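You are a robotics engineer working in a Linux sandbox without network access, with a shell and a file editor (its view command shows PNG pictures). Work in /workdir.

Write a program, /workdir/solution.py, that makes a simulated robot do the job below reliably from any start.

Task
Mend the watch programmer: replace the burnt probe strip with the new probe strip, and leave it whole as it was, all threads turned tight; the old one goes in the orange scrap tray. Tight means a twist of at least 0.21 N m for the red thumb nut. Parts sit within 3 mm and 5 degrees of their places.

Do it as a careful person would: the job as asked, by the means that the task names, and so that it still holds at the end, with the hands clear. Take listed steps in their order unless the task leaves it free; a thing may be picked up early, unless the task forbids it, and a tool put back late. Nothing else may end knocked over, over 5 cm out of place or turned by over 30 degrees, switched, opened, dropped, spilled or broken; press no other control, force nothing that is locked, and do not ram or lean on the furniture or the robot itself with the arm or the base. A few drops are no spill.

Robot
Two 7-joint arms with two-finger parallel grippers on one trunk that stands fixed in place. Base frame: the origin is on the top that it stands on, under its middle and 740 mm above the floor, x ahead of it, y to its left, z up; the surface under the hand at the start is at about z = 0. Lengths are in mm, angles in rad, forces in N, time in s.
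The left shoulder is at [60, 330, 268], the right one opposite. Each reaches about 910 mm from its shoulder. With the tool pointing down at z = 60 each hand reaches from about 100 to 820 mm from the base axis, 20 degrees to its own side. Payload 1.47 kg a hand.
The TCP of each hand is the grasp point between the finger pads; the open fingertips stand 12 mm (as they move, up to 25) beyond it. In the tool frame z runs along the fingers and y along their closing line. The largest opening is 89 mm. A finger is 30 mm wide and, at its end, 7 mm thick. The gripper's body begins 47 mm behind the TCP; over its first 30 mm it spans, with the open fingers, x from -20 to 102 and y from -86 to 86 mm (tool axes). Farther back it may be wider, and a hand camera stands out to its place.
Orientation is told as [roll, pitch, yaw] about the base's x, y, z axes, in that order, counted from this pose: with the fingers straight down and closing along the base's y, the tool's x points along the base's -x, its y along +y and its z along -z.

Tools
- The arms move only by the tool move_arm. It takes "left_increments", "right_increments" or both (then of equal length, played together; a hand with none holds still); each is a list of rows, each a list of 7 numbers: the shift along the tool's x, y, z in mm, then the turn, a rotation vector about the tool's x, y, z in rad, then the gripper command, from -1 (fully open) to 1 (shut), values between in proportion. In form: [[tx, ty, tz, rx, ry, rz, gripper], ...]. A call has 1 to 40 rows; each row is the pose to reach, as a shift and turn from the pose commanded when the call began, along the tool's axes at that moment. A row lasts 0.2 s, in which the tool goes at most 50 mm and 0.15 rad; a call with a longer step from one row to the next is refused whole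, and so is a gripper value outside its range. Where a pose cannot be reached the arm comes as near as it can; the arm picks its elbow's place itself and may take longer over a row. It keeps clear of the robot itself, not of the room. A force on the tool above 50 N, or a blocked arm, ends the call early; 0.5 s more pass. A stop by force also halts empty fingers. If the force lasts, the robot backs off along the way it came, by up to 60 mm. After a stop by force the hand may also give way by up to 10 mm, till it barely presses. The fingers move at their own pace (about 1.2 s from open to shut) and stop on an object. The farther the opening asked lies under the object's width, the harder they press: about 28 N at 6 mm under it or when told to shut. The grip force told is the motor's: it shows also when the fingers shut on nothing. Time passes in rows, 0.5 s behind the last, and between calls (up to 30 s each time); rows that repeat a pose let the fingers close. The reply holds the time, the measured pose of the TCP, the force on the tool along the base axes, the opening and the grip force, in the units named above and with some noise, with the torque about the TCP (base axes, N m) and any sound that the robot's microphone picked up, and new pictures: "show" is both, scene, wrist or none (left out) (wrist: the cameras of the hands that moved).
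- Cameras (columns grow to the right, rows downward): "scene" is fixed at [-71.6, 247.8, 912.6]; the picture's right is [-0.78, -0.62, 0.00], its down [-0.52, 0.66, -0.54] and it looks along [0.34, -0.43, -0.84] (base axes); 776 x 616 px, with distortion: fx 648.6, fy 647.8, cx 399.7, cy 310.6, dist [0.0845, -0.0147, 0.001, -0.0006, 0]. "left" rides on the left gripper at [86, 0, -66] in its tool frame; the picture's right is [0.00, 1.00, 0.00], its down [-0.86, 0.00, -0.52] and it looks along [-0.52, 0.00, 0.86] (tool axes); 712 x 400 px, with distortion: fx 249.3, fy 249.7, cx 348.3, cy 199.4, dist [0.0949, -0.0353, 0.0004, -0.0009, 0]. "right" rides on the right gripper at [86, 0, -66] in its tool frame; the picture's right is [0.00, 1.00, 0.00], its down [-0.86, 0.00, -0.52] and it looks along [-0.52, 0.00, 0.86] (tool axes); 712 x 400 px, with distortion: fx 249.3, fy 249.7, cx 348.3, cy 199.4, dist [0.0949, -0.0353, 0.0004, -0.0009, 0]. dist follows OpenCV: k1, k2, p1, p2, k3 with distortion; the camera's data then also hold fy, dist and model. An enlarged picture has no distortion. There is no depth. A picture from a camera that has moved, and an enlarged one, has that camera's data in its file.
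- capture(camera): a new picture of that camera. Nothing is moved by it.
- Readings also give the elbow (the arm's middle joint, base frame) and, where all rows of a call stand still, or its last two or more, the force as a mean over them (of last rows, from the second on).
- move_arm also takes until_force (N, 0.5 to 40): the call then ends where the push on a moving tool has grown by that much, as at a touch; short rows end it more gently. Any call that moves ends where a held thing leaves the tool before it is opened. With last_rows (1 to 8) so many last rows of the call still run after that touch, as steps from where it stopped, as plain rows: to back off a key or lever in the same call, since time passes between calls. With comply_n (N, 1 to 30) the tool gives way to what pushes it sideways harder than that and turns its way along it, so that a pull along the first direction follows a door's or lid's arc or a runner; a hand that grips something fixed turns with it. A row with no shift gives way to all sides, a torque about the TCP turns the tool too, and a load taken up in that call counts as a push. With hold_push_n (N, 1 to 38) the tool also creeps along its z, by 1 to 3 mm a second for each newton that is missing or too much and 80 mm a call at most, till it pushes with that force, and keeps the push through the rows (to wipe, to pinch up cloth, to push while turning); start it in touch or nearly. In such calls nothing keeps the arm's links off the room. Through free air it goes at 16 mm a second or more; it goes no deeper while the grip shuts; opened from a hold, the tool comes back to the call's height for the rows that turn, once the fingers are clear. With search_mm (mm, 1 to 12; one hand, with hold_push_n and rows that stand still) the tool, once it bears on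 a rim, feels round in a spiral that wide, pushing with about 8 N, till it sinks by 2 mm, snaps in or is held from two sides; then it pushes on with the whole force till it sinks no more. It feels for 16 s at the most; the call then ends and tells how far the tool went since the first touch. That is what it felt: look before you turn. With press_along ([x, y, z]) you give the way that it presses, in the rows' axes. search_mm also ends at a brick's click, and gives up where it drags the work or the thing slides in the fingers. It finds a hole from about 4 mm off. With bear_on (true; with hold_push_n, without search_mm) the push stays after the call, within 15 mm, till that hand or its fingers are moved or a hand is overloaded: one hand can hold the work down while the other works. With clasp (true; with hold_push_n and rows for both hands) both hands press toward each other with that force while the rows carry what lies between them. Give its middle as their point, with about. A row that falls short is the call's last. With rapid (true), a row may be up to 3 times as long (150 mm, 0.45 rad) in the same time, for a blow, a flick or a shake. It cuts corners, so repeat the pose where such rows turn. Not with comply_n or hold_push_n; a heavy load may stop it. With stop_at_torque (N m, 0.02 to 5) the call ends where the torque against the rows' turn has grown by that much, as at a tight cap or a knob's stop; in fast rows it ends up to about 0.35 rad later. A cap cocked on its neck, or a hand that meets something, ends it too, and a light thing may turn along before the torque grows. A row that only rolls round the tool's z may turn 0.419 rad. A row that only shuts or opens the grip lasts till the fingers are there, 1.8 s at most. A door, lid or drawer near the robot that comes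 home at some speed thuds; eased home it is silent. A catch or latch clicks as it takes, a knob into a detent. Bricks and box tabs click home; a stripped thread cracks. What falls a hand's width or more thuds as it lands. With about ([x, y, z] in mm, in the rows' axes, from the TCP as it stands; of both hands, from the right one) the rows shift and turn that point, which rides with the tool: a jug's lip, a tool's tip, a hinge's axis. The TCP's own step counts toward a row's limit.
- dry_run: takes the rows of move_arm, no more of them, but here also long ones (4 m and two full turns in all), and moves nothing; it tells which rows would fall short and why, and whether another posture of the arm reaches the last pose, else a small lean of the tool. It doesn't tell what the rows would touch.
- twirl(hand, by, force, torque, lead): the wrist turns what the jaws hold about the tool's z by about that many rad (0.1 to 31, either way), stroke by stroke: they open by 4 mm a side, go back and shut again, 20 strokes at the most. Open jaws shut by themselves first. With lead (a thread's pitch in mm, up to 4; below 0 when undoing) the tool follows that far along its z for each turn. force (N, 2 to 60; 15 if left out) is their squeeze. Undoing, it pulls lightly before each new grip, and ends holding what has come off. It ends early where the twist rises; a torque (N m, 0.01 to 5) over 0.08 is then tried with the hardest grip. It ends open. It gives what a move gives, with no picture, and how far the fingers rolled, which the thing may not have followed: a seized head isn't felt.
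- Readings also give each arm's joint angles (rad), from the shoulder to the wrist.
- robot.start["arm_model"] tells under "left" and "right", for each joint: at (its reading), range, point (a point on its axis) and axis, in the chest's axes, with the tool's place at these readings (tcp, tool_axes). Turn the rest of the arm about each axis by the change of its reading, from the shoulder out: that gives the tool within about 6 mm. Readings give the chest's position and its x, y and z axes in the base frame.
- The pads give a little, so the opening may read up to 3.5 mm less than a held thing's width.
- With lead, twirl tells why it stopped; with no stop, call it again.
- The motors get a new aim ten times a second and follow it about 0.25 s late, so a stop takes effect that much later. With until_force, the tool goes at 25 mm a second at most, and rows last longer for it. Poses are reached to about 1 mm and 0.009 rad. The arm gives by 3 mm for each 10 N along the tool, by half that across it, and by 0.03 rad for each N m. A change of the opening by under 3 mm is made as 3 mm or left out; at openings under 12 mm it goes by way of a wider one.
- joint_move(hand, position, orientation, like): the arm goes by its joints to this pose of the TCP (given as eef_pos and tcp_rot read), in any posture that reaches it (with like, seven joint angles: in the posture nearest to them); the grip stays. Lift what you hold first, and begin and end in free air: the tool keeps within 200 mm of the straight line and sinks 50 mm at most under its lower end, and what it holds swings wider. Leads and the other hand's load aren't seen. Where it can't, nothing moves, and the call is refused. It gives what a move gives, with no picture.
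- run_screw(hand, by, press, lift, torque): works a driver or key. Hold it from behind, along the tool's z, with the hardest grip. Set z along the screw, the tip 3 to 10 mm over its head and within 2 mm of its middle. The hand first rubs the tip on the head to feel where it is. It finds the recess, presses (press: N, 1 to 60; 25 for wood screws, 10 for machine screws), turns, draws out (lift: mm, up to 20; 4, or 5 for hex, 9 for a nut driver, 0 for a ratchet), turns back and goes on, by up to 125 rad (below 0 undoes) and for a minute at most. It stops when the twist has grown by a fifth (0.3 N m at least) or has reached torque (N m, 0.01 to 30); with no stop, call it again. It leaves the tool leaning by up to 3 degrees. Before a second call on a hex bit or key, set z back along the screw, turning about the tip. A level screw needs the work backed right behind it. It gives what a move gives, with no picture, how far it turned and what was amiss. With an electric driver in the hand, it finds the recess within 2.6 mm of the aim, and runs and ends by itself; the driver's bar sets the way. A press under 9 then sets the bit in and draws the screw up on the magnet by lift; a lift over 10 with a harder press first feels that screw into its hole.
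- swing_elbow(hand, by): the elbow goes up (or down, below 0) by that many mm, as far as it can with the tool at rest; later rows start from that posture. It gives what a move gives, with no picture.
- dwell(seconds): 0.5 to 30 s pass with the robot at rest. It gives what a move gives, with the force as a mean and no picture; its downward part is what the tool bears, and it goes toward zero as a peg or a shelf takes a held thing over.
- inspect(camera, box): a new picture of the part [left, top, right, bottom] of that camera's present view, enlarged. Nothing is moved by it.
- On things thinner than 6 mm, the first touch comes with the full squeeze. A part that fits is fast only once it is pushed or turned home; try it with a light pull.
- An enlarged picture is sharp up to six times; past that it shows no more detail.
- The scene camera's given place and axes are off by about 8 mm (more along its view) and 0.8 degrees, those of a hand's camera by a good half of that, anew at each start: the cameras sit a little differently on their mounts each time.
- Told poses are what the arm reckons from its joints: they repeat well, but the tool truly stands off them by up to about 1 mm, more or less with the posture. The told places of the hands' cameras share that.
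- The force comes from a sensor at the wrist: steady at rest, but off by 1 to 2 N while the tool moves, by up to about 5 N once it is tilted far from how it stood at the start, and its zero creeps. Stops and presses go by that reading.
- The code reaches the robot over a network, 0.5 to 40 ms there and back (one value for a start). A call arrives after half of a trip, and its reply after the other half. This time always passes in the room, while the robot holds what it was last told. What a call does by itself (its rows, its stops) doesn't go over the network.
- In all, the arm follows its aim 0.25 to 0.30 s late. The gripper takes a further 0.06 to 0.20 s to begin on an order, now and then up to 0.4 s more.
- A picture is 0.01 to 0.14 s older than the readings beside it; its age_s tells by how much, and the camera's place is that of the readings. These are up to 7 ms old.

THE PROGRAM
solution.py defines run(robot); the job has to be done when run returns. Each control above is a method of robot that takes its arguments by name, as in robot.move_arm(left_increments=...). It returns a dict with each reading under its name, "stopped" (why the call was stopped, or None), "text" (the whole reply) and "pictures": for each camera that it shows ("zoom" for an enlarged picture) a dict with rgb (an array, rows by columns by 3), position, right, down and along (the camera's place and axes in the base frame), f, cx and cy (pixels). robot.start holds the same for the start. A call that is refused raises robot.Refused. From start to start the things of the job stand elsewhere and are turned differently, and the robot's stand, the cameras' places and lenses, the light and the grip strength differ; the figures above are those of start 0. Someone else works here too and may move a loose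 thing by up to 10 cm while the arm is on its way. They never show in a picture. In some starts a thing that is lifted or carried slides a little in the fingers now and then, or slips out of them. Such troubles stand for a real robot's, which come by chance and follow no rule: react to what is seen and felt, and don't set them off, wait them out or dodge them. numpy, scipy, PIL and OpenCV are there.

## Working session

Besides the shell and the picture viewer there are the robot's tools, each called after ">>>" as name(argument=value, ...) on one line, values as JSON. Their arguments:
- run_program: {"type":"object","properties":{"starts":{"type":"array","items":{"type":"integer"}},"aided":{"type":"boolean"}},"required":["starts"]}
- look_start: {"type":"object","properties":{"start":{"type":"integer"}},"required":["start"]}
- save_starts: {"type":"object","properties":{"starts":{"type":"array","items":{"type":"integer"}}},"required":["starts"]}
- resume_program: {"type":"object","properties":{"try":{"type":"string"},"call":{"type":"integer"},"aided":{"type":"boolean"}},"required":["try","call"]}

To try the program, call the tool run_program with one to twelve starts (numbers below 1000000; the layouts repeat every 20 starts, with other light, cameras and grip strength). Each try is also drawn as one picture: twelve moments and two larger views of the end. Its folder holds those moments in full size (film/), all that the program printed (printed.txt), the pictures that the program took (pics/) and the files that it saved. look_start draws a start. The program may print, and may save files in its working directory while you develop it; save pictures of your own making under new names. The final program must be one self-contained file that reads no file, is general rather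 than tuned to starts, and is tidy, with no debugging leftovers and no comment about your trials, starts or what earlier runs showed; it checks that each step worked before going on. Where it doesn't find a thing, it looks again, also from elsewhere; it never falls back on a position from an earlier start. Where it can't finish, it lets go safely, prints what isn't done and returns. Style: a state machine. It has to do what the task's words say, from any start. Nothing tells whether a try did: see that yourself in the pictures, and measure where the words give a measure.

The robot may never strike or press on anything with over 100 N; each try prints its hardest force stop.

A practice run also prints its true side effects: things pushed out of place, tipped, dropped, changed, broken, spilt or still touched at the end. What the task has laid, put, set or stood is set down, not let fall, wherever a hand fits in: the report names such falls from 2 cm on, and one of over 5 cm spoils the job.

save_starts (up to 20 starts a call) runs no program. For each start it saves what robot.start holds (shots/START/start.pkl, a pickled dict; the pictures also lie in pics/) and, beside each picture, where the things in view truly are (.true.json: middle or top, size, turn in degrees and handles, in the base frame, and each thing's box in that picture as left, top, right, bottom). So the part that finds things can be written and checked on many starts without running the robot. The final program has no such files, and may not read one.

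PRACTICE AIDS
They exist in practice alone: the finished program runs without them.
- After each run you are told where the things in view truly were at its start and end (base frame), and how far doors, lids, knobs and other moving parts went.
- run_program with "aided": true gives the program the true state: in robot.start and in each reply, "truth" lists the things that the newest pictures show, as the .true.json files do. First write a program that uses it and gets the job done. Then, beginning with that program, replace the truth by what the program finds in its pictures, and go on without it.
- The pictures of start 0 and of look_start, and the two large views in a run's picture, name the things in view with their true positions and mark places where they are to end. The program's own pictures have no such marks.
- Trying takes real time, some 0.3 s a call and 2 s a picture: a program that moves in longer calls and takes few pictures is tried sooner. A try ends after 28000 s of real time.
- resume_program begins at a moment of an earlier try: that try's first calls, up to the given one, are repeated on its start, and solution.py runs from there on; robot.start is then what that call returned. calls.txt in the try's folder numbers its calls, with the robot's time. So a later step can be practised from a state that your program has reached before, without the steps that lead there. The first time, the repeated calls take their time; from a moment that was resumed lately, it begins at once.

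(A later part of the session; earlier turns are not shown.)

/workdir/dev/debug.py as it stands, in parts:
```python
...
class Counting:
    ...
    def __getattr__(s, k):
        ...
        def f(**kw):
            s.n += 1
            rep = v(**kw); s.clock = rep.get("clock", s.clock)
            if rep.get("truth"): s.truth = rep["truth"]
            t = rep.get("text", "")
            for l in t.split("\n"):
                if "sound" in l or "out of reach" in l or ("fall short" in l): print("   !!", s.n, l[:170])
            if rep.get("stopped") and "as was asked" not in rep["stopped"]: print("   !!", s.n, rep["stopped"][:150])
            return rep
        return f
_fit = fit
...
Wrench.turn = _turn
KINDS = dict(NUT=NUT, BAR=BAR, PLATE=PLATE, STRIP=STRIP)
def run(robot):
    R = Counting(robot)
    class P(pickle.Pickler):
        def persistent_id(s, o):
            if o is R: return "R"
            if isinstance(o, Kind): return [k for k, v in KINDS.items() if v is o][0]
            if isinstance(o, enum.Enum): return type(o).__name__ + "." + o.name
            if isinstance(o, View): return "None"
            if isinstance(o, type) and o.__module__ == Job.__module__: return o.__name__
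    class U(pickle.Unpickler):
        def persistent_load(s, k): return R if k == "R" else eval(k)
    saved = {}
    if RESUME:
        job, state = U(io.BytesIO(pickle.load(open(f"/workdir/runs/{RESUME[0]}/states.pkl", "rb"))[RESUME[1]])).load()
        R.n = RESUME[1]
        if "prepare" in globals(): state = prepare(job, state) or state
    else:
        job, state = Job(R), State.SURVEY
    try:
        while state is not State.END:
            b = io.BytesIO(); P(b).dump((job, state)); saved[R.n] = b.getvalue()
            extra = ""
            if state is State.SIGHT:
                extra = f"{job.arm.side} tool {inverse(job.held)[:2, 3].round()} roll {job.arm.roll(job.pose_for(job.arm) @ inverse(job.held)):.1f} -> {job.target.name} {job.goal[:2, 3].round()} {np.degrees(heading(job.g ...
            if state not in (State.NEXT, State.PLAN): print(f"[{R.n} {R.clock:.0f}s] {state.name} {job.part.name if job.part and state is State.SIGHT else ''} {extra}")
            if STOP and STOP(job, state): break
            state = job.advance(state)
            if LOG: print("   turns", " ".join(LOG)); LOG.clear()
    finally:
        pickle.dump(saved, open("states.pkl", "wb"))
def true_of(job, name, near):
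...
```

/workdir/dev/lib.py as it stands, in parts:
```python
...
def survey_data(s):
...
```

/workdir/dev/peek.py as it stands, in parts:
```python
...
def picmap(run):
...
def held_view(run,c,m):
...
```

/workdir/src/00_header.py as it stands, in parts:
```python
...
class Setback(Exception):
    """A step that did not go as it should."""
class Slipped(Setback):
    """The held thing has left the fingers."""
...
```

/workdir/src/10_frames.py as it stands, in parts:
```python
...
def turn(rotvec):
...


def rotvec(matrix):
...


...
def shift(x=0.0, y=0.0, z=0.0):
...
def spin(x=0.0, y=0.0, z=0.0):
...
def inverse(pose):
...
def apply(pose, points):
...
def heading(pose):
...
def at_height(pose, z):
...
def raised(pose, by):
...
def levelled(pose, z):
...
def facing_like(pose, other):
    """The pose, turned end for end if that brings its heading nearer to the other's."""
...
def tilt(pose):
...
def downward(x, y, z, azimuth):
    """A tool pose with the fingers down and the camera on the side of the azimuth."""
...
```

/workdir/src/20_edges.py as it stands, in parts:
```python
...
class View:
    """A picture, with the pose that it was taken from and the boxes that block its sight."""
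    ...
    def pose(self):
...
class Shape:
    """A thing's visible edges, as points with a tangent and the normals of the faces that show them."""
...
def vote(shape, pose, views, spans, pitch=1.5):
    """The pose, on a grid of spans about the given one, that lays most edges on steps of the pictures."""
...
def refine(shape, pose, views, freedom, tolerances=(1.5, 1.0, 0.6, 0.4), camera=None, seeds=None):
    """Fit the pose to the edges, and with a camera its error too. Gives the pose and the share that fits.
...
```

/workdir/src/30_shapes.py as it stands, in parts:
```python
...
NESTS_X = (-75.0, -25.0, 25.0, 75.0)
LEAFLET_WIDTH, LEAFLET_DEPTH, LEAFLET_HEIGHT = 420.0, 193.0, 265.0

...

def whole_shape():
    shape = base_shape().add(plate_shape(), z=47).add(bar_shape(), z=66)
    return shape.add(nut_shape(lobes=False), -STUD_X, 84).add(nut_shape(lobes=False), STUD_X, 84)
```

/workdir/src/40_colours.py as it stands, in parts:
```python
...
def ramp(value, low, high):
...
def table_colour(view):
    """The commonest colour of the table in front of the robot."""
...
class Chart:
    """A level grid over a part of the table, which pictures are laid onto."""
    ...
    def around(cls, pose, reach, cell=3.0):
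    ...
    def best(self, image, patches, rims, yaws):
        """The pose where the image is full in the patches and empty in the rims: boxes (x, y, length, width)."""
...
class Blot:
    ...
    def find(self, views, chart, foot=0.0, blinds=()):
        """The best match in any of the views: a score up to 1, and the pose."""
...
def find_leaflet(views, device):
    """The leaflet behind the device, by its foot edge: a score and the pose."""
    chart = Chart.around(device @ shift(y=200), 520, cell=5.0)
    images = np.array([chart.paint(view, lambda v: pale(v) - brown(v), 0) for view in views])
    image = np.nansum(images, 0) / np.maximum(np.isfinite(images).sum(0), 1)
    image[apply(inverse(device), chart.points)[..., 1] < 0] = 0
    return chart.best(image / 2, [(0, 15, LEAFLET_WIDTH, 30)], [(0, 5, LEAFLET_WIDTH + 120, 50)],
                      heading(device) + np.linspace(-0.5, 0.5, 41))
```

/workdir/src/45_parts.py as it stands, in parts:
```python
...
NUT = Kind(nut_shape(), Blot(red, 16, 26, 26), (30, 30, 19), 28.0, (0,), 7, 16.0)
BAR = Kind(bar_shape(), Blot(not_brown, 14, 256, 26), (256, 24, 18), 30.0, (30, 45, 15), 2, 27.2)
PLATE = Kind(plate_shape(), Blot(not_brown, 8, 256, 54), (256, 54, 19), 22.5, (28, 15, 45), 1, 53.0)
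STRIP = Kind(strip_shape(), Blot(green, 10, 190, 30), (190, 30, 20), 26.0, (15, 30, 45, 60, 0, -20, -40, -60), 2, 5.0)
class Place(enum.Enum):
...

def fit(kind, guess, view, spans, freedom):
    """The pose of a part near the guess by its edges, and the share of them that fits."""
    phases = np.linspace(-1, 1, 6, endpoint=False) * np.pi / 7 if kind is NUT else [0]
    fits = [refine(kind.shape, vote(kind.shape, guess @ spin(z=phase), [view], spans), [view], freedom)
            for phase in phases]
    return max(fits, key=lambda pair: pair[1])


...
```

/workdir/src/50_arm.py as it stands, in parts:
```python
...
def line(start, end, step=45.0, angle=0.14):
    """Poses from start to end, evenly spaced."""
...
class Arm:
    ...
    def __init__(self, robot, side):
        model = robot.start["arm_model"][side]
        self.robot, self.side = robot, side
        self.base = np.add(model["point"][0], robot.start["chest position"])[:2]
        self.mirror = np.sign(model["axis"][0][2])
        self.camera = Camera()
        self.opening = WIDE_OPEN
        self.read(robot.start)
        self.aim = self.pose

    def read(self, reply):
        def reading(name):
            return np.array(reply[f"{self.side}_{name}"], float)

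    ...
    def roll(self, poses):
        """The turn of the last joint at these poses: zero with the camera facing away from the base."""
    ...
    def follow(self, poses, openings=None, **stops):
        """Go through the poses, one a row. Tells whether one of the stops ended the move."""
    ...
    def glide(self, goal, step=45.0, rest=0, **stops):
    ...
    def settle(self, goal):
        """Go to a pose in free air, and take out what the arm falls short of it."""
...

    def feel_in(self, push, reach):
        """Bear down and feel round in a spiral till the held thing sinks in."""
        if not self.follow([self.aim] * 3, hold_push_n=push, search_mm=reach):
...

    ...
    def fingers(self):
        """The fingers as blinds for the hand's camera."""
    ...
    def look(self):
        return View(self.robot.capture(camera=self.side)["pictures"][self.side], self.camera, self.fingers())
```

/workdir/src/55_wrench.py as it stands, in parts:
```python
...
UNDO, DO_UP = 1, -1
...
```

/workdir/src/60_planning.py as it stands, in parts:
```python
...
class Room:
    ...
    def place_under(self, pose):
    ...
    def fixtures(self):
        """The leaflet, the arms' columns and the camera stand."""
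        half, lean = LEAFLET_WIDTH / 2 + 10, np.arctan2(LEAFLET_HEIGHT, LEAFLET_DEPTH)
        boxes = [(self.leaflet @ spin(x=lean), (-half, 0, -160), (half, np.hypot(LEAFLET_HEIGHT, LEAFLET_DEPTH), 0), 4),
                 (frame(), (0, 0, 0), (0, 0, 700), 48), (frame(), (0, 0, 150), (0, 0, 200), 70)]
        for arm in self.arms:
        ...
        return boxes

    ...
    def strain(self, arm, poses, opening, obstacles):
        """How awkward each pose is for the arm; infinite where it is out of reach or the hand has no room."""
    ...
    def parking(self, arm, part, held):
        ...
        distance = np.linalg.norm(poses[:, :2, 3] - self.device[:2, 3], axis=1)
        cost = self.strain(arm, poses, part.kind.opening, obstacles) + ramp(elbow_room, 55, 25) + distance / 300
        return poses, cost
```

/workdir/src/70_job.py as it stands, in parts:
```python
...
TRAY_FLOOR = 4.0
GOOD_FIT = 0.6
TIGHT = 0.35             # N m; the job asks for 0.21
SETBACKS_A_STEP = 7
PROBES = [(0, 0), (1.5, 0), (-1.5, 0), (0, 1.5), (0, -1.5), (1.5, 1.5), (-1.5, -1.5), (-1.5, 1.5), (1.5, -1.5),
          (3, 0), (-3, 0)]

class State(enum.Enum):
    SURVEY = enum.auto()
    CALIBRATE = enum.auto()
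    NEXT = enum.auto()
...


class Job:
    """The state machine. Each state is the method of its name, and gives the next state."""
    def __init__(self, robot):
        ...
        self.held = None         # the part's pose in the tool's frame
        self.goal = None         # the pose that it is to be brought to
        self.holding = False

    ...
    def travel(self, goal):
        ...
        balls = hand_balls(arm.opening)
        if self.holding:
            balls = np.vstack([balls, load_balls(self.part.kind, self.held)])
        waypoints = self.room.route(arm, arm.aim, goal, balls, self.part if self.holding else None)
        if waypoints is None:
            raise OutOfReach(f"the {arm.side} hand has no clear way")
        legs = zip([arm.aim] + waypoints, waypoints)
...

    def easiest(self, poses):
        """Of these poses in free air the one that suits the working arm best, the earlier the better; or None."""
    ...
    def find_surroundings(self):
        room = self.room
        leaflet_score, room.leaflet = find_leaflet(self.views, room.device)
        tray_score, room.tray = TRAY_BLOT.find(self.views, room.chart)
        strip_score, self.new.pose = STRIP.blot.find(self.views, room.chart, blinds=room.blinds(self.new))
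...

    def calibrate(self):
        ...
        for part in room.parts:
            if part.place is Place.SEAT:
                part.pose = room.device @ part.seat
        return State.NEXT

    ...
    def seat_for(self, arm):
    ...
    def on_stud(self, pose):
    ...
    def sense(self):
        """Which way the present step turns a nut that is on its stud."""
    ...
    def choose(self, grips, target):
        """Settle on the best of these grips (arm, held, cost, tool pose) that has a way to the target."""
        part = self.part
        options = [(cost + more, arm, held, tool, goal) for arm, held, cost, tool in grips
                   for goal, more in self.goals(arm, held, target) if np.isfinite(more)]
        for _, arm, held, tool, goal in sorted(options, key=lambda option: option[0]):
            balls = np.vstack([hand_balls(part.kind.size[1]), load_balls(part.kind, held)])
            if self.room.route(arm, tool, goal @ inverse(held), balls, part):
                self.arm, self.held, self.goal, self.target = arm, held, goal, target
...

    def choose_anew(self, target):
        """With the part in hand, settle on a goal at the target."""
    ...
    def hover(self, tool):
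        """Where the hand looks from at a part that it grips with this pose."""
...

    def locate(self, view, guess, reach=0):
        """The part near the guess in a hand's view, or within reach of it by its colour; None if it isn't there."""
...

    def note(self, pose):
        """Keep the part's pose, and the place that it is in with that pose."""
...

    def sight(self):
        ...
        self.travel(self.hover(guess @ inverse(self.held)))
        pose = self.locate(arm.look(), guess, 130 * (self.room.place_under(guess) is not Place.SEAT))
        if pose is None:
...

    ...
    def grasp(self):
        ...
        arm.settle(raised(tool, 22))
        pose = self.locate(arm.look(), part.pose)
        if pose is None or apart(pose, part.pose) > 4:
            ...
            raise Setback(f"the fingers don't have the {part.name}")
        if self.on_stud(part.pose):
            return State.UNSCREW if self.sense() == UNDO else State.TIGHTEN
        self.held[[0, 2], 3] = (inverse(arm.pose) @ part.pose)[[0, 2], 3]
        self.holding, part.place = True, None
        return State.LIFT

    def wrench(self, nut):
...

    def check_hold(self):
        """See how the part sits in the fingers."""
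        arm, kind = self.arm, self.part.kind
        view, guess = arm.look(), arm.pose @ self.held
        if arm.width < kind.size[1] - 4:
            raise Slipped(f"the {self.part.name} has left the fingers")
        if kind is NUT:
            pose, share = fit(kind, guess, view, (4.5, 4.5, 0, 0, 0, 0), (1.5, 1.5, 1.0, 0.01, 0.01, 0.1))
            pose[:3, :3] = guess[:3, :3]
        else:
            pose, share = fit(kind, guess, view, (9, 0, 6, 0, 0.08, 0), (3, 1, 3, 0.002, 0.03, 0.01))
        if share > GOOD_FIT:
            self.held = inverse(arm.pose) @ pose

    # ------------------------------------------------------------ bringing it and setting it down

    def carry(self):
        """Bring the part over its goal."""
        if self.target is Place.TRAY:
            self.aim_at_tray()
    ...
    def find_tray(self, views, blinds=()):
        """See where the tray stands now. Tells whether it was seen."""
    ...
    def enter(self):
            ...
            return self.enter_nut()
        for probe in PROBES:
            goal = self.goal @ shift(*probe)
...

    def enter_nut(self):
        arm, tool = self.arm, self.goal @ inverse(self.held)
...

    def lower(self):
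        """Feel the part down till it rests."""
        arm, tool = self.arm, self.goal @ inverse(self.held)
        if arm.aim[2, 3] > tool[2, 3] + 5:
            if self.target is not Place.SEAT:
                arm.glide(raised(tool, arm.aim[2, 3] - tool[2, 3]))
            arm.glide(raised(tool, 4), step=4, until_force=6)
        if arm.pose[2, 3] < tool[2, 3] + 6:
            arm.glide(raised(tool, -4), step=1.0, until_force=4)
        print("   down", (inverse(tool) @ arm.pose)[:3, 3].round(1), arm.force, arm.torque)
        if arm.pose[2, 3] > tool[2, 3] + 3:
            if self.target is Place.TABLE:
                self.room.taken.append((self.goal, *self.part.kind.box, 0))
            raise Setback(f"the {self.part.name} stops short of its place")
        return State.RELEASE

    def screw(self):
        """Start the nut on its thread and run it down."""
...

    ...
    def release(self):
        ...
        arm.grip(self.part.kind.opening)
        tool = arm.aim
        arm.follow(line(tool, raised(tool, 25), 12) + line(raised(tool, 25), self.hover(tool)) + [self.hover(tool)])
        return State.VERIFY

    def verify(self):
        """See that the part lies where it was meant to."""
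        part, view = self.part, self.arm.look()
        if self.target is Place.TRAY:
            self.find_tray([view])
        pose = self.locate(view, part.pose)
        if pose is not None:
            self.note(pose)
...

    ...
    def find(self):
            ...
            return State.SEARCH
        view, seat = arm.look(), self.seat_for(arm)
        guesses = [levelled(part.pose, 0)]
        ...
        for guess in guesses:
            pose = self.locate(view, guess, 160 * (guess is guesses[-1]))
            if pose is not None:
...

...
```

```bash
cd /workdir && cat > dev/p4.py <<'E'
exec(open('/workdir/dev/peek.py').read())
import re
for run in sys.argv[1:]:
  m=picmap(run); print(run)
  L=[(int(a),b) for a,b in re.findall(r'^\[(\d+) \d+s\] (\w+)',open(f'runs/{run}/printed.txt').read(),re.M)]
  for (n0,s0),(n,s) in list(zip(L,L[1:]))[:60]:
    if s0 in('LIFT','CARRY','SIGHT','VERIFY') and n in m:
        job,v=held_view(run,n,m); a=job.arm
        mt=inverse(a.pose)@v.told; 
        axes=np.column_stack([(0,1,0),(-.857,0,-.516),(-.516,0,.857)])
        print(n,s0,a.side,mt[:3,3].round(1),(1e3*rotvec(mt[:3,:3]@turn(rotvec(axes)).T)).round(),'miss',(inverse(a.aim)@a.pose)[:3,3].round(1))
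E
python3 dev/p4.py 026_start11; cat runs/026_start11/pics/374_right.json; python3 -c "
import pickle;d=pickle.load(open('/workdir/shots/11/start.pkl','rb'));print(d['text'][:1500])"
```

```text
026_start11
35 SIGHT right [ 87.4   0.9 -67.2] [-0.  0.  1.] miss [-0.2  0.3  0.3]
67 LIFT right [ 85.8  -1.5 -67. ] [ 0. -2.  1.] miss [0.4 0.1 0.3]
69 CARRY right [ 84.8   0.3 -67.3] [-1. -2.  1.] miss [0.8 0.  0.3]
75 VERIFY right [ 84.9   0.2 -66.8] [-1. -3.  0.] miss [-0.4 -0.2 -0.5]
77 SIGHT right [ 88.2   0.1 -67.1] [ 1. -1. -1.] miss [ 1.   0.7 -0.1]
111 LIFT right [ 85.   -0.6 -67.2] [-0. -1. -0.] miss [ 0.4  0.  -0.1]
113 CARRY right [ 86.7   1.5 -66.9] [ 0. -1. -0.] miss [-0.4  0.1 -0.4]
119 VERIFY right [ 86.9   1.5 -66.8] [ 0. -0. -1.] miss [-0.8 -0.7 -0.4]
121 SIGHT right [ 85.2  -0.5 -66.8] [-1. -2.  1.] miss [-0.2  1.2  0.2]
130 LIFT right [ 85.2  -0.5 -66.8] [ 0. -3.  0.] miss [ 0.2 -0.5 -0.6]
132 CARRY right [ 85.7   1.5 -67.2] [-0. -2.  1.] miss [-0.1 -0.2  0.7]
138 VERIFY right [ 85.6   1.5 -66.7] [-0. -2. -0.] miss [-0.7 -0.3 -0.2]
140 SIGHT right [ 85.1  -0.7 -66.8] [ 1. -2.  1.] miss [ 1.7 -2.3 -0.3]
150 LIFT right [ 85.3  -0.9 -67. ] [ 0. -2.  1.] miss [ 0.6 -0.1 -0.5]
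152 CARRY right [ 85.4   1.1 -66.9] [ 0. -1. -1.] miss [ 0.2  0.2 -1. ]
158 VERIFY right [ 85.6   1.3 -66.8] [ 0. -1. -1.] miss [-0.2 -0.5  0.1]
160 SIGHT right [ 85.4  -0.7 -67. ] [ 0. -2.  0.] miss [ 1.4 -2.7 -0.3]
169 LIFT right [ 85.3  -0.8 -67.1] [-0. -2. -0.] miss [ 0.   0.2 -0.2]
173 CARRY right [ 87.6   0.6 -67. ] [-0. -1. -0.] miss [-0.1  0.9 -0.1]
179 VERIFY right [ 87.6   0.7 -67. ] [-1. -1. -1.] miss [0.2 1.2 0.1]
181 SIGHT right [ 87.    1.2 -66.9] [-0. -1. -1.] miss [ 0.   0.5 -3.9]
191 LIFT right [ 87.2   1.1 -67.2] [-1. -2. -0.] miss [ 0.8  0.3 -0.6]
193 CARRY right [ 85.3  -1.1 -67.1] [ 0. -1.  1.] miss [-0.6  1.  -0.3]
219 VERIFY right [ 85.2  -0.8 -67. ] [ 0. -2. -1.] miss [ 0.1  0.1 -0.1]
221 SIGHT right [ 85.8   1.2 -67. ] [-1. -2.  0.] miss [1.4 0.7 2.5]
231 LIFT right [ 85.6   1.2 -67. ] [ 0. -1.  0.] miss [ 0.3 -0.3 -0.3]
233 CARRY right [ 85.   -1.  -67.1] [-0. -2.  0.] miss [1.2 0.1 1.8]
240 LIFT right [ 85.3  -0.7 -66.7] [-0. -3. -1.] miss [ 0.2 -0.4 -0. ]
242 CARRY right [ 85.1  -1.1 -66.8] [-1. -2.  0.] miss [ 0.7 -0.5  0.3]
291 LIFT right [ 85.4  -0.8 -67. ] [-0. -2.  0.] miss [0.  0.1 0. ]
{"position": [397.7, -260.9, 109.9], "right": [0.6987, -0.7154, 0.005], "down": [-0.6148, -0.5968, 0.5156], "along": [-0.3659, -0.3634, -0.8568], "f": 249.3, "cx": 348.3, "cy": 199.4, "fy": 249.7, "dist": [0.0949, -0.0353, 0.0004, -0.0009, 0], "model": "radial", "age_s": 0.022}clock: 0.0
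left_eef_pos: [387.5, 52.1, 328.0]
left_tcp_rot: [-0.002, 0.0, -0.003]
left_wrist_force: [0.0, 0.0, 0.0]
left_ft_torque: [0.0, -0.01, 0.0]
left_grip_width: 88.7
left_grip_force: 0.1
left_joint angles: [0.621, -0.171, 0.073, 1.937, 0.014, 1.374, -2.454]
left_elbow: [59.1, 326.1, 566.1]
right_eef_pos: [399.4, -234.0, 337.6]
right_tcp_rot: [0.0, 0.0, -0.001]
right_wrist_force: [0.0, 0.0, 0.0]
right_ft_torque: [0.01, 0.0, 0.0]
right_grip_width: 88.7
right_grip_force: 0.0
right_joint angles: [1.124, -0.562, -0.63, 2.126, -0.319, 1.491, -2.543]
right_elbow: [36.0, -452.1, 539.0]
chest position: [0.1, -0.1, 268.2]
chest axes: [[1.0, 0.0, 0.0], [0.0, 1.0, 0.0], [0.0, 0.0, 1.0]]
```

```bash
cd /workdir && cat > dev/p4.py <<'E'
exec(open('/workdir/dev/peek.py').read())
import re
for run in sys.argv[1:]:
  m=picmap(run); print(run)
  L=[(int(a),b) for a,b in re.findall(r'^\[(\d+) \d+s\] (\w+)',open(f'runs/{run}/printed.txt').read(),re.M)]
  D={'left':[],'right':[]}
  for (n0,s0),(n,s) in list(zip(L,L[1:])):
    if s0 in('LIFT','CARRY','SIGHT','VERIFY') and n in m:
        job,v=held_view(run,n,m); a=job.arm
        if m[n].endswith(a.side): D[a.side].append((a.pose,v.told))
  for side,d in D.items():
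    if len(d)<6: continue
    A=np.concatenate([np.hstack([p[:2,:2],np.eye(2)]) for p,t in d]); b=np.concatenate([t[:2,3]-p[:2,3]-p[:2,2]*-66 for p,t in d])
    x=np.linalg.lstsq(A,b,rcond=None)[0]; print(side,len(d),x,'rms',(A@x-b).std().round(2))
    if run.endswith('11'):
      for (p,t) in d[:24]: print('   ',p[:3,3].round(),round(heading(p),1),(t[:3,3]-apply(p,(86,0,-66))).round(1))
  print({a.side:p[:2,3] for a,p in job.device_for.items()}, [t['centre'] for t in json.load(open(f'shots/{run.split("start")[1]}/pics/000_scene.true.json'))['things'] if t['name']=='clamp bar'])
E
python3 dev/p4.py 026_start11 026_start0 026_start5 026_start18
```

```text
026_start11
right 83 [86.45  0.    0.32 -1.41] rms 0.16
    [226.  26. 162.] -0.7 [ 0.6 -1.6  1.2]
    [226.  28. 134.] 2.9 [-0.1 -1.5  1. ]
    [162. -95.  73.] 1.6 [ 0.3 -1.2  1.3]
    [160. -94.  78.] 1.6 [ 0.2 -1.1  0.8]
    [ 389. -137.  162.] -1.3 [ 0.6 -2.2  1.1]
    [ 389. -135.  134.] 2.3 [ 0.2 -1.1  1.2]
    [ 289. -225.   74.] 0.0 [ 0.7 -1.5  0.9]
    [ 286. -223.   78.] -0.0 [ 0.9 -1.5  0.8]
    [288. -33. 191.] 2.3 [ 0.2 -0.9  0.8]
    [287. -34. 129.] 2.3 [ 0.2 -0.9  0.8]
    [ 337. -320.   72.] 0.8 [ 0.9 -1.3  1.2]
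    [ 334. -321.  125.] 0.8 [ 0.7 -1.4  0.7]
    [285. -36. 165.] 2.4 [ 0.1 -1.1  0.8]
    [288. -35. 129.] 2.4 [-0.2 -1.1  1. ]
    [ 399. -402.   68.] 0.8 [ 0.4 -1.1  0.9]
    [ 399. -400.  118.] 0.8 [ 0.7 -1.2  0.8]
    [294. -45. 156.] 2.4 [-0.1 -0.9  1. ]
    [298. -45.  72.] 2.4 [-0.1 -1.   1.1]
    [ 574. -260.   73.] -0.8 [ 0.7 -1.6  1. ]
    [ 574. -260.  127.] -0.8 [ 0.7 -1.6  0.9]
    [216. 202. 125.] -0.3 [ 0.5 -1.5  0.9]
    [220. 194.  39.] -0.3 [ 0.8 -1.4  1.2]
    [287. -33.  82.] 2.4 [-0.3 -1.2  1.1]
    [286. -30. 160.] 2.4 [ 0.1 -1.1  1. ]
{'left': array([305.61, -53.74]), 'right': array([307.91, -54.82])} [[308.0, -53.0, 75.0]]
026_start0
left 47 [86.42  0.01  0.41 -0.64] rms 0.17
right 31 [86.43  0.06  0.64  0.83] rms 0.15
{'left': array([ 229.56, -105.76]), 'right': array([ 230.38, -104.03])} [[230.0, -105.0, 75.0]]
026_start5
left 37 [86.43  0.04 -0.59 -0.27] rms 0.19
right 10 [86.33 -0.06  0.71 -0.5 ] rms 0.1
{'left': array([279.09,  -5.54]), 'right': array([280.42,  -5.84])} [[280.0, -5.0, 75.0]]
026_start18
left 15 [86.34 -0.06 -0.07 -0.87] rms 0.14
{'left': array([330.57,  44.75]), 'right': array([331.69,  45.61])} [[330.0, 45.0, 75.0]]
```

```bash
cd /workdir && python3 - <<'E'
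def sub(p,a,b,n=1):
    s=open(p).read(); assert s.count(a)>=1,(p,a); s=s.replace(a,b) if n==0 else s.replace(a,b,n); open(p,'w').write(s)
A='src/50_arm.py'
sub(A,'''        self.aim = self.pose

    def read''','''        self.aim = self.pose
        first = View(robot.start["pictures"][side], self.camera)
        self.mount = inverse(self.pose) @ first.told

    def read''')
sub(A,'''        return View(self.robot.capture(camera=self.side)["pictures"][self.side], self.camera, self.fingers())
''','''        """A view from the hand's camera, with its place reckoned from the TCP's."""
        reply = self.robot.capture(camera=self.side)
        self.read(reply)
        view = View(reply["pictures"][self.side], self.camera, self.fingers())
        self.pose[:3, :3] = view.told[:3, :3] @ self.mount[:3, :3].T
        view.told = self.pose @ self.mount
        return view
''')
sub(A,'''    def feel_in(''','''    def sink(self, level, step, force):
        """Go straight down to a level, past what only rubs, till something bears the tool up."""
        before = self.pose[2, 3]
        while before > level + 1 and self.glide(at_height(self.aim, level), step, until_force=force):
            if self.pose[2, 3] > before - 1:
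                return
            before = self.pose[2, 3]

    def feel_in(''')
P='src/45_parts.py'
sub(P,'''def fit(kind, guess, view, spans, freedom):''','''def fit(kind, guess, views, spans, freedom):''')
sub(P,'''guess @ spin(z=phase), [view], spans), [view], freedom)''','''guess @ spin(z=phase), views, spans), views, freedom)''')
S='src/30_shapes.py'
sub(S,"LEAFLET_WIDTH, LEAFLET_DEPTH, LEAFLET_HEIGHT = 420.0, 193.0, 265.0","LEAFLET_WIDTH, LEAFLET_SLOPE, LEAFLET_LEAN = 420.0, 306.0, np.radians(60)")
sub(S,'''def whole_shape():''','''def leaflet_shape():
    face = spin(x=LEAFLET_LEAN)
    ring = apply(face, np.array([(-0.5, 0, 0), (0.5, 0, 0), (0.5, 1, 0), (-0.5, 1, 0)]) * (LEAFLET_WIDTH, LEAFLET_SLOPE, 0))
    shape = Shape()
    for start, end in zip(ring, np.roll(ring, -1, 0)):
        shape.line(start, end, face[:3, 2])
    return shape


def whole_shape():''')
G='src/60_planning.py'
sub(G,'''        half, lean = LEAFLET_WIDTH / 2 + 10, np.arctan2(LEAFLET_HEIGHT, LEAFLET_DEPTH)
        boxes = [(self.leaflet @ spin(x=lean), (-half, 0, -160), (half, np.hypot(LEAFLET_HEIGHT, LEAFLET_DEPTH), 0), 4),
''','''        half = LEAFLET_WIDTH / 2 + 6
        boxes = [(self.leaflet @ spin(x=LEAFLET_LEAN), (-half, 0, -170), (half, LEAFLET_SLOPE + 10, 0), 5),
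''')
sub(G,'''        cost = self.strain(arm, poses, part.kind.opening, obstacles) + ramp(elbow_room, 55, 25) + distance / 300
''','''        behind = apply(inverse(self.leaflet), poses[:, :3, 3])[:, 1]
        cost = (self.strain(arm, poses, part.kind.opening, obstacles) + ramp(elbow_room, 55, 25) + distance / 300
                + 3 * ramp(behind, -60, 60))
''')
C='src/40_colours.py'
sub(C,'''    """The leaflet behind the device, by its foot edge: a score and the pose."""''','''    """The leaflet behind the device, first by its foot edge, then by its outline: a score and the pose."""''')
sub(C,'''    return chart.best(image / 2, [(0, 15, LEAFLET_WIDTH, 30)], [(0, 5, LEAFLET_WIDTH + 120, 50)],
                      heading(device) + np.linspace(-0.5, 0.5, 41))
''','''    score, pose = chart.best(image / 2, [(0, 15, LEAFLET_WIDTH, 30)], [(0, 5, LEAFLET_WIDTH + 120, 50)],
                             heading(device) + np.linspace(-0.5, 0.5, 41))
    return score, vote(leaflet_shape(), pose, views, (16, 16, 0, 0, 0, 0.05), pitch=4)
''')
E
cat dev/t6.py | head -40; sed -n 40,60p dev/lib.py
```

```text
exec(open('/workdir/dev/lib.py').read())
import time
def err(p,t,per=np.pi):
    d=inverse(t)@p; return f'{d[0,3]:4.0f}{d[1,3]:4.0f}{np.degrees((heading(d)+per/2)%per-per/2):4.0f}'
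ims=[]
for s in range(20):
    V,D,T,c=survey_data(s); out=f'{s:2d}'; t0=time.time()
    for v in V['park']: v.camera.table=table_colour(v)
    ch=Chart()
    for name,b,t in (('dev',NUT_PAIR,D),('tray',TRAY_BLOT,T['orange scrap tray']),('strip',Blot(green,10,190,30),T['new probe strip'])):
        R=[b.find([v],ch) for v in V['park']]
        out+=f' | {name} '+' '.join(f'{r[0]:.2f}' for r in R)+err(max(R,key=lambda r:r[0])[1],t)
    sc,p=find_leaflet(V['park'],D)
    print(out,'| leaf %.2f'%sc,err(p,T['leaflet']@shift(y=-96.5)),round(time.time()-t0,1))
    if s in (3,6,13,14):
        for v in V['park']:
            ims.append(cv2.resize(v.rgb[...,::-1].astype('u1'),(330,200)))
            m=np.dstack([pale(v)*255+brown(v)*50,green(v)*255+orange(v)*140+pale(v)*255+brown(v)*70,red(v)*255+orange(v)*255+pale(v)*255+brown(v)*100]).clip(0,255).astype('u1')
            ims.append(cv2.resize(m,(330,200)))
tile(ims,6,'m0.png')
    for t in log['truth']:
        if 'centre' in t: T[t['name']]=flat(*t['centre'][:2],0,np.radians(t['yaw']))
    return out,log['D'],T,cams
```

```bash
cd /workdir && cat > dev/t8.py <<'E'
exec(open('/workdir/dev/lib.py').read())
import time
def err(p,t,per=np.pi):
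    d=inverse(t)@p; return f'{d[0,3]:4.0f}{d[1,3]:4.0f}{np.degrees((heading(d)+per/2)%per-per/2):4.0f}'
for s in range(20):
    V,D,T,c=survey_data(s); t0=time.time()
    for v in V['park']: v.camera.table=table_colour(v)
    sc,p=find_leaflet(V['park'],D); t=T['leaflet']@shift(y=-96.5)
    sc,p2=find_leaflet(V['park'][:2],D)
    print(s,'| leaf %.2f'%sc,err(p,t),'|',err(p2,t),round(time.time()-t0,1))
E
python3 dev/t8.py
```

```text
0 | leaf 0.73   -1   8   1 |   -5  -5  -1 0.4
1 | leaf 0.79    5  -3  -0 |   -4  -2   1 0.4
2 | leaf 0.79  -11  -1   0 |    1  -1   1 0.4
3 | leaf 0.85    4   6  -0 |    1   6  -0 0.4
4 | leaf 0.75    5  -0  -1 |    3  -5   1 0.4
5 | leaf 0.82   27   8   1 |    5   4   2 0.4
6 | leaf 0.79    2  -3  -1 |   -1   1  -1 0.4
7 | leaf 0.77   -5   3   0 |   -0   3   1 0.4
8 | leaf 0.83   12   2  -0 |   -8   0  -0 0.4
9 | leaf 0.83    0   5   3 |   -3  -9  -1 0.4
10 | leaf 0.78    5   3  -0 |    5   4  -0 0.4
11 | leaf 0.83   13  -1   0 |    6  -1   0 0.4
12 | leaf 0.80  -10  -2   0 |   -4  -1   0 0.4
13 | leaf 0.81    8   5   3 |   -0  -0  -0 0.4
14 | leaf 0.83    0   1  -1 |    0   1  -1 0.4
15 | leaf 0.77   -4   2  -0 |    0   6  -0 0.4
16 | leaf 0.82    7  -1   0 |    1   2   0 0.4
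17 | leaf 0.82    1   6  -2 |   -7   6   0 0.4
18 | leaf 0.56   -5   8  -1 |   -3   4   1 0.4
19 | leaf 0.63    5  -3   0 |    7   0   0 0.4
```

```bash
cd /workdir && cat > dev/ed.py <<'E'
def sub(p,a,b,n=1):
    s=open(p).read(); assert s.count(a)>=1,(p,a); s=s.replace(a,b) if n==0 else s.replace(a,b,n); open(p,'w').write(s)
def between(p,start,end,new):
    s=open(p).read(); i=s.index(start); j=s.index(end,i+1); open(p,'w').write(s[:i]+new+s[j:])
J='/workdir/src/70_job.py'; A='/workdir/src/50_arm.py'; W='/workdir/src/55_wrench.py'; G='/workdir/src/60_planning.py'; P='/workdir/src/45_parts.py'; S='/workdir/src/30_shapes.py'; C='/workdir/src/40_colours.py'; E='/workdir/src/20_edges.py'; F='/workdir/src/10_frames.py'; H='/workdir/src/00_header.py'; D='/workdir/dev/debug.py'
E
python3 - <<'E'
exec(open('/workdir/dev/ed.py').read())
sub(J,'''        leaflet_score, room.leaflet = find_leaflet(self.views, room.device)
''','''        hand_views = [view for view in self.views if view.camera is not self.scene_camera]
        leaflet_score, room.leaflet = find_leaflet(hand_views, room.device)
''')
between(J,"PROBES = ","\n\nclass State",'''PROBES = ([(0, 0), (1.3, 0), (-1.3, 0), (0, 1.3), (0, -1.3)], [(0, 0), (1.3, 1.3), (-1.3, -1.3), (-1.3, 1.3), (1.3, -1.3)])
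''')
sub(J,'''        self.goal = None ''','''        self.seen = None         # the same as the camera makes it out, which is a little off in height and pitch
        self.goal = None ''')
between(J,"    def locate(","    def note(",'''    def look_twice(self):
        """The hand's view from where it is, and one from a step aside, which gives depth."""
        arm = self.arm
        views = [arm.look()]
        aside = self.easiest([arm.aim @ shift(*step) for step in ((0, 60, -10), (0, -60, -10), (-50, 0, -10))])
        if aside is not None:
            arm.glide(aside, rest=1)
            views.append(arm.look())
        return views

    def locate(self, views, guess, reach=0):
        """The part near the guess in a hand's views, or within reach of it by its colour; None if it isn't there.

        One view can't tell how high the part lies, so it is taken to lie as high as the guess.
        """
        kind, room, guesses, depth = self.part.kind, self.room, [guess], len(views) > 1
        if reach:
            score, spot = kind.blot.find(views, Chart.around(guess, reach + kind.size[0] / 2),
                                         blinds=room.blinds(self.part, Place.TRAY))
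            if score > 0.3:
                guesses.append(levelled(facing_like(spot, guess), TRAY_FLOOR * (room.place_under(spot) is Place.TRAY)))
        fits = []
        for each in guesses:
            if self.on_stud(each):
                spans, freedom = (1.5, 1.5, 3 * depth, 0, 0, 0), (0.7, 0.7, 3 * depth, 0, 0, 0.1)
            elif room.place_under(each) is Place.SEAT:
                spans = (3, 3, 4.5 * depth, 0, 0.035 * depth, 0.012)
                freedom = (2, 2, 3 * depth, 0.02 * depth, 0.02 * depth, 0.02)
            else:
                spans, freedom = (6, 6, 0, 0, 0, 0.06 * (kind is not NUT)), (3, 3, 0, 0, 0, 0.1)
            fits.append(fit(kind, each, views, spans, freedom))
        pose, share = max(fits, key=lambda pair: pair[1])
        return pose if share > GOOD_FIT else None

''')
sub(J,"pose = self.locate(arm.look(), guess, 130","pose = self.locate([arm.look()], guess, 130")
sub(J,'''        if part.place is Place.SEAT:
            part.pose = levelled(pose, guess[2, 3])
''','')
sub(J,"pose = self.locate(arm.look(), part.pose)","pose = self.locate([arm.look()], part.pose)")
sub(J,'''        if self.on_stud(part.pose):
            return State.UNSCREW if self.sense() == UNDO else State.TIGHTEN
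        self.held[[0, 2], 3] = (inverse(arm.pose) @ part.pose)[[0, 2], 3]
        self.holding, part.place = True, None
        return State.LIFT
''','''        self.seen = self.held
        if self.on_stud(part.pose):
            return State.UNSCREW if self.sense() == UNDO else State.TIGHTEN
        view, guess = arm.look(), inverse(arm.pose) @ part.pose
        self.held[[0, 2], 3] = guess[[0, 2], 3]
        pose, _ = fit(kind, arm.pose @ self.held, [view], (3, 0, 0, 0, 0, 0), (2, 1, 0, 0, 0, 0.01))
        self.held = self.seen = inverse(arm.pose) @ pose
        if kind is not NUT:
            self.seen = inverse(arm.pose) @ refine(kind.shape, pose, [view], IN_HAND)[0]
        self.holding, part.place = True, None
        return State.LIFT
''')
between(J,"    def check_hold(","    # ----",'''    def check_hold(self):
        """See whether the part has slid in the fingers."""
        arm, kind = self.arm, self.part.kind
        views, guess = [arm.look()], arm.pose @ self.seen
        if arm.width < kind.size[1] - 4:
            raise Slipped(f"the {self.part.name} has left the fingers")
        if kind is NUT:
            pose, share = fit(kind, guess, views, (4.5, 4.5, 0, 0, 0, 0), (1.5, 1.5, 1.0, 0.01, 0.01, 0.1))
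            pose[:3, :3] = guess[:3, :3]
        else:
            pose, share = refine(kind.shape, guess, views, IN_HAND)
            if share < 0.95:
                slid, more = fit(kind, guess, views, (9, 0, 6, 0, 0.08, 0), IN_HAND)
                pose, share = (slid, more) if more > share + 0.05 else (pose, share)
        if share > GOOD_FIT:
            seen = inverse(arm.pose) @ pose
            self.seen, self.held = seen, seen @ inverse(self.seen) @ self.held

''')
sub(J,"GOOD_FIT = 0.6\n","GOOD_FIT = 0.6\nIN_HAND = (3, 1, 3, 0.002, 0.03, 0.01)    # how far a part may shift and turn between the pads\n")
between(J,"        for probe in PROBES:","    def enter_nut",'''        inside = max(kind.entry - 11, 2)
        for probe in PROBES[self.setbacks % 2]:
            goal = self.goal @ shift(*probe)
            tool = goal @ inverse(self.held)
            arm.glide(raised(tool, kind.entry + 9))
            arm.settle(raised(tool, kind.entry + 4))
            arm.sink(tool[2, 3] + inside - 4, step=1.0, force=3)
            print("   probe", probe, (arm.pose - tool)[:3, 3].round(1), arm.force, arm.torque)
            if arm.pose[2, 3] < tool[2, 3] + inside:
                self.goal = goal
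                return State.LOWER
            arm.glide(raised(tool, kind.entry + 9), step=5, rest=1)
            self.check_hold()
            if tilt(spin(x=np.pi) @ self.held) > 0.15:
                break
        raise Setback(f"the {self.part.name} doesn't go in")

''')
between(J,"    def lower(","    def screw(",'''    def lower(self):
        """Feel the part down till it rests."""
        arm, tool = self.arm, self.goal @ inverse(self.held)
        if self.target is not Place.SEAT:
            arm.glide(raised(tool, arm.aim[2, 3] - tool[2, 3]))
        arm.sink(tool[2, 3] + 8, step=4, force=5)
        arm.sink(tool[2, 3] - 7, step=1.0, force=3)
        print("   down", (arm.pose - tool)[:3, 3].round(1), arm.force, arm.torque)
        if arm.pose[2, 3] > tool[2, 3] + 10:
            if self.target is Place.TABLE:
                self.room.taken.append((self.goal, *self.part.kind.box, 0))
            raise Setback(f"the {self.part.name} stops short of its place")
        return State.RELEASE

''')
sub(J,'''        tool = arm.aim
        arm.follow(line(tool, raised(tool, 25), 12) + line(raised(tool, 25), self.hover(tool)) + [self.hover(tool)])
''','''        clear, above = raised(arm.aim, 25), self.hover(downward(*arm.aim[:3, 3], heading(arm.aim)))
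        arm.follow(line(arm.aim, clear, 12) + line(clear, above) + [above])
''')
sub(J,'''        part, view = self.part, self.arm.look()
        if self.target is Place.TRAY:
            self.find_tray([view])
        pose = self.locate(view, part.pose)
''','''        part = self.part
        views = self.look_twice() if self.target is Place.SEAT else [self.arm.look()]
        if self.target is Place.TRAY:
            self.find_tray(views)
        pose = self.locate(views, part.pose)
''')
sub(J,'''        if self.holding:
            if given_up or self.target is Place.TABLE or self.setbacks % 2 == 0:
                self.choose_anew(Place.TABLE)
            return State.LIFT
''','''        if self.holding and self.setbacks <= SETBACKS_A_STEP + 2:
            self.choose_anew(Place.TABLE)
            return State.LIFT
        if self.holding:
            self.holding = False
            arm.sink(self.part.kind.grip_height - 7, step=2, force=4)
''')
sub(J,'''        view, seat = arm.look(), self.seat_for(arm)''','''        views, seat = self.look_twice(), self.seat_for(arm)''')
sub(J,"pose = self.locate(view, guess, 160","pose = self.locate(views, guess, 160")
sub(D,'''def fit(kind, guess, view, spans, freedom):
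    p, sh = _fit(kind, guess, view, spans, freedom)''','''def fit(kind, guess, views, spans, freedom):
    p, sh = _fit(kind, guess, views, spans, freedom)''')
sub(D,"KINDS = dict",'''_ch = Job.check_hold
def _check(self):
    h0 = self.held.copy()
    try: _ch(self)
    finally:
        d = inverse(h0) @ self.held; p = self.arm.pose @ self.held
        c = apply(p, (0, 0, {BAR: 9, PLATE: 5.7, STRIP: 10, NUT: 9.5}[self.part.kind]))
        t = true_of(self, self.part.name.replace("left ", "").replace("right ", ""), c)
        s = f"   hold d {d[:3, 3].round(1)} {(1000 * rotvec(d[:3, :3])).round().astype(int)}"
        if t: s += f" | true-est {((np.array(t['centre']) - c) @ p[:3, :3]).round(1)} span {t['foot_top_z'][1] - t['foot_top_z'][0]:.0f} est tilt {1000 * tilt(p):.0f}"
        print(s)
Job.check_hold = _check
KINDS = dict''')
sub(D,'''            if rep.get("truth"): s.truth = rep["truth"]''','''            if rep.get("truth"):
                for t in rep["truth"]:
                    if t["name"] in ("leaflet", "orange scrap tray") and "centre" in t:
                        o = s.__dict__.setdefault("was", {}).get(t["name"], t["centre"]); s.was[t["name"]] = t["centre"]
                        if np.linalg.norm(np.subtract(o, t["centre"])) > 3: print("   !! MOVED", s.n, t["name"], o, t["centre"])
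                s.truth = rep["truth"]''')
sub(D,'''    finally:
        pickle.dump''','''        print("SUMMARY calls", R.n, "clock", round(R.clock), "left", [str(s) for s in job.steps][:1])
    finally:
        pickle.dump''')
E
cat > dev/sm.sh <<'E'
#!/bin/bash
# summary of runs: dev/sm.sh 027
for d in /workdir/runs/$1_start*; do echo "== $(basename $d)"; grep -E "Setback|MOVED|sound|Traceback|Error|SUMMARY|left the tool|passed its limit|doesn't look" $d/printed.txt | cut -c1-${2:-130} | head -${3:-14}; done
E
chmod +x dev/sm.sh; ./build.sh dev/debug.py && python3 -c "import ast;ast.parse(open('solution.py').read())"
```

```text
(no output)
```

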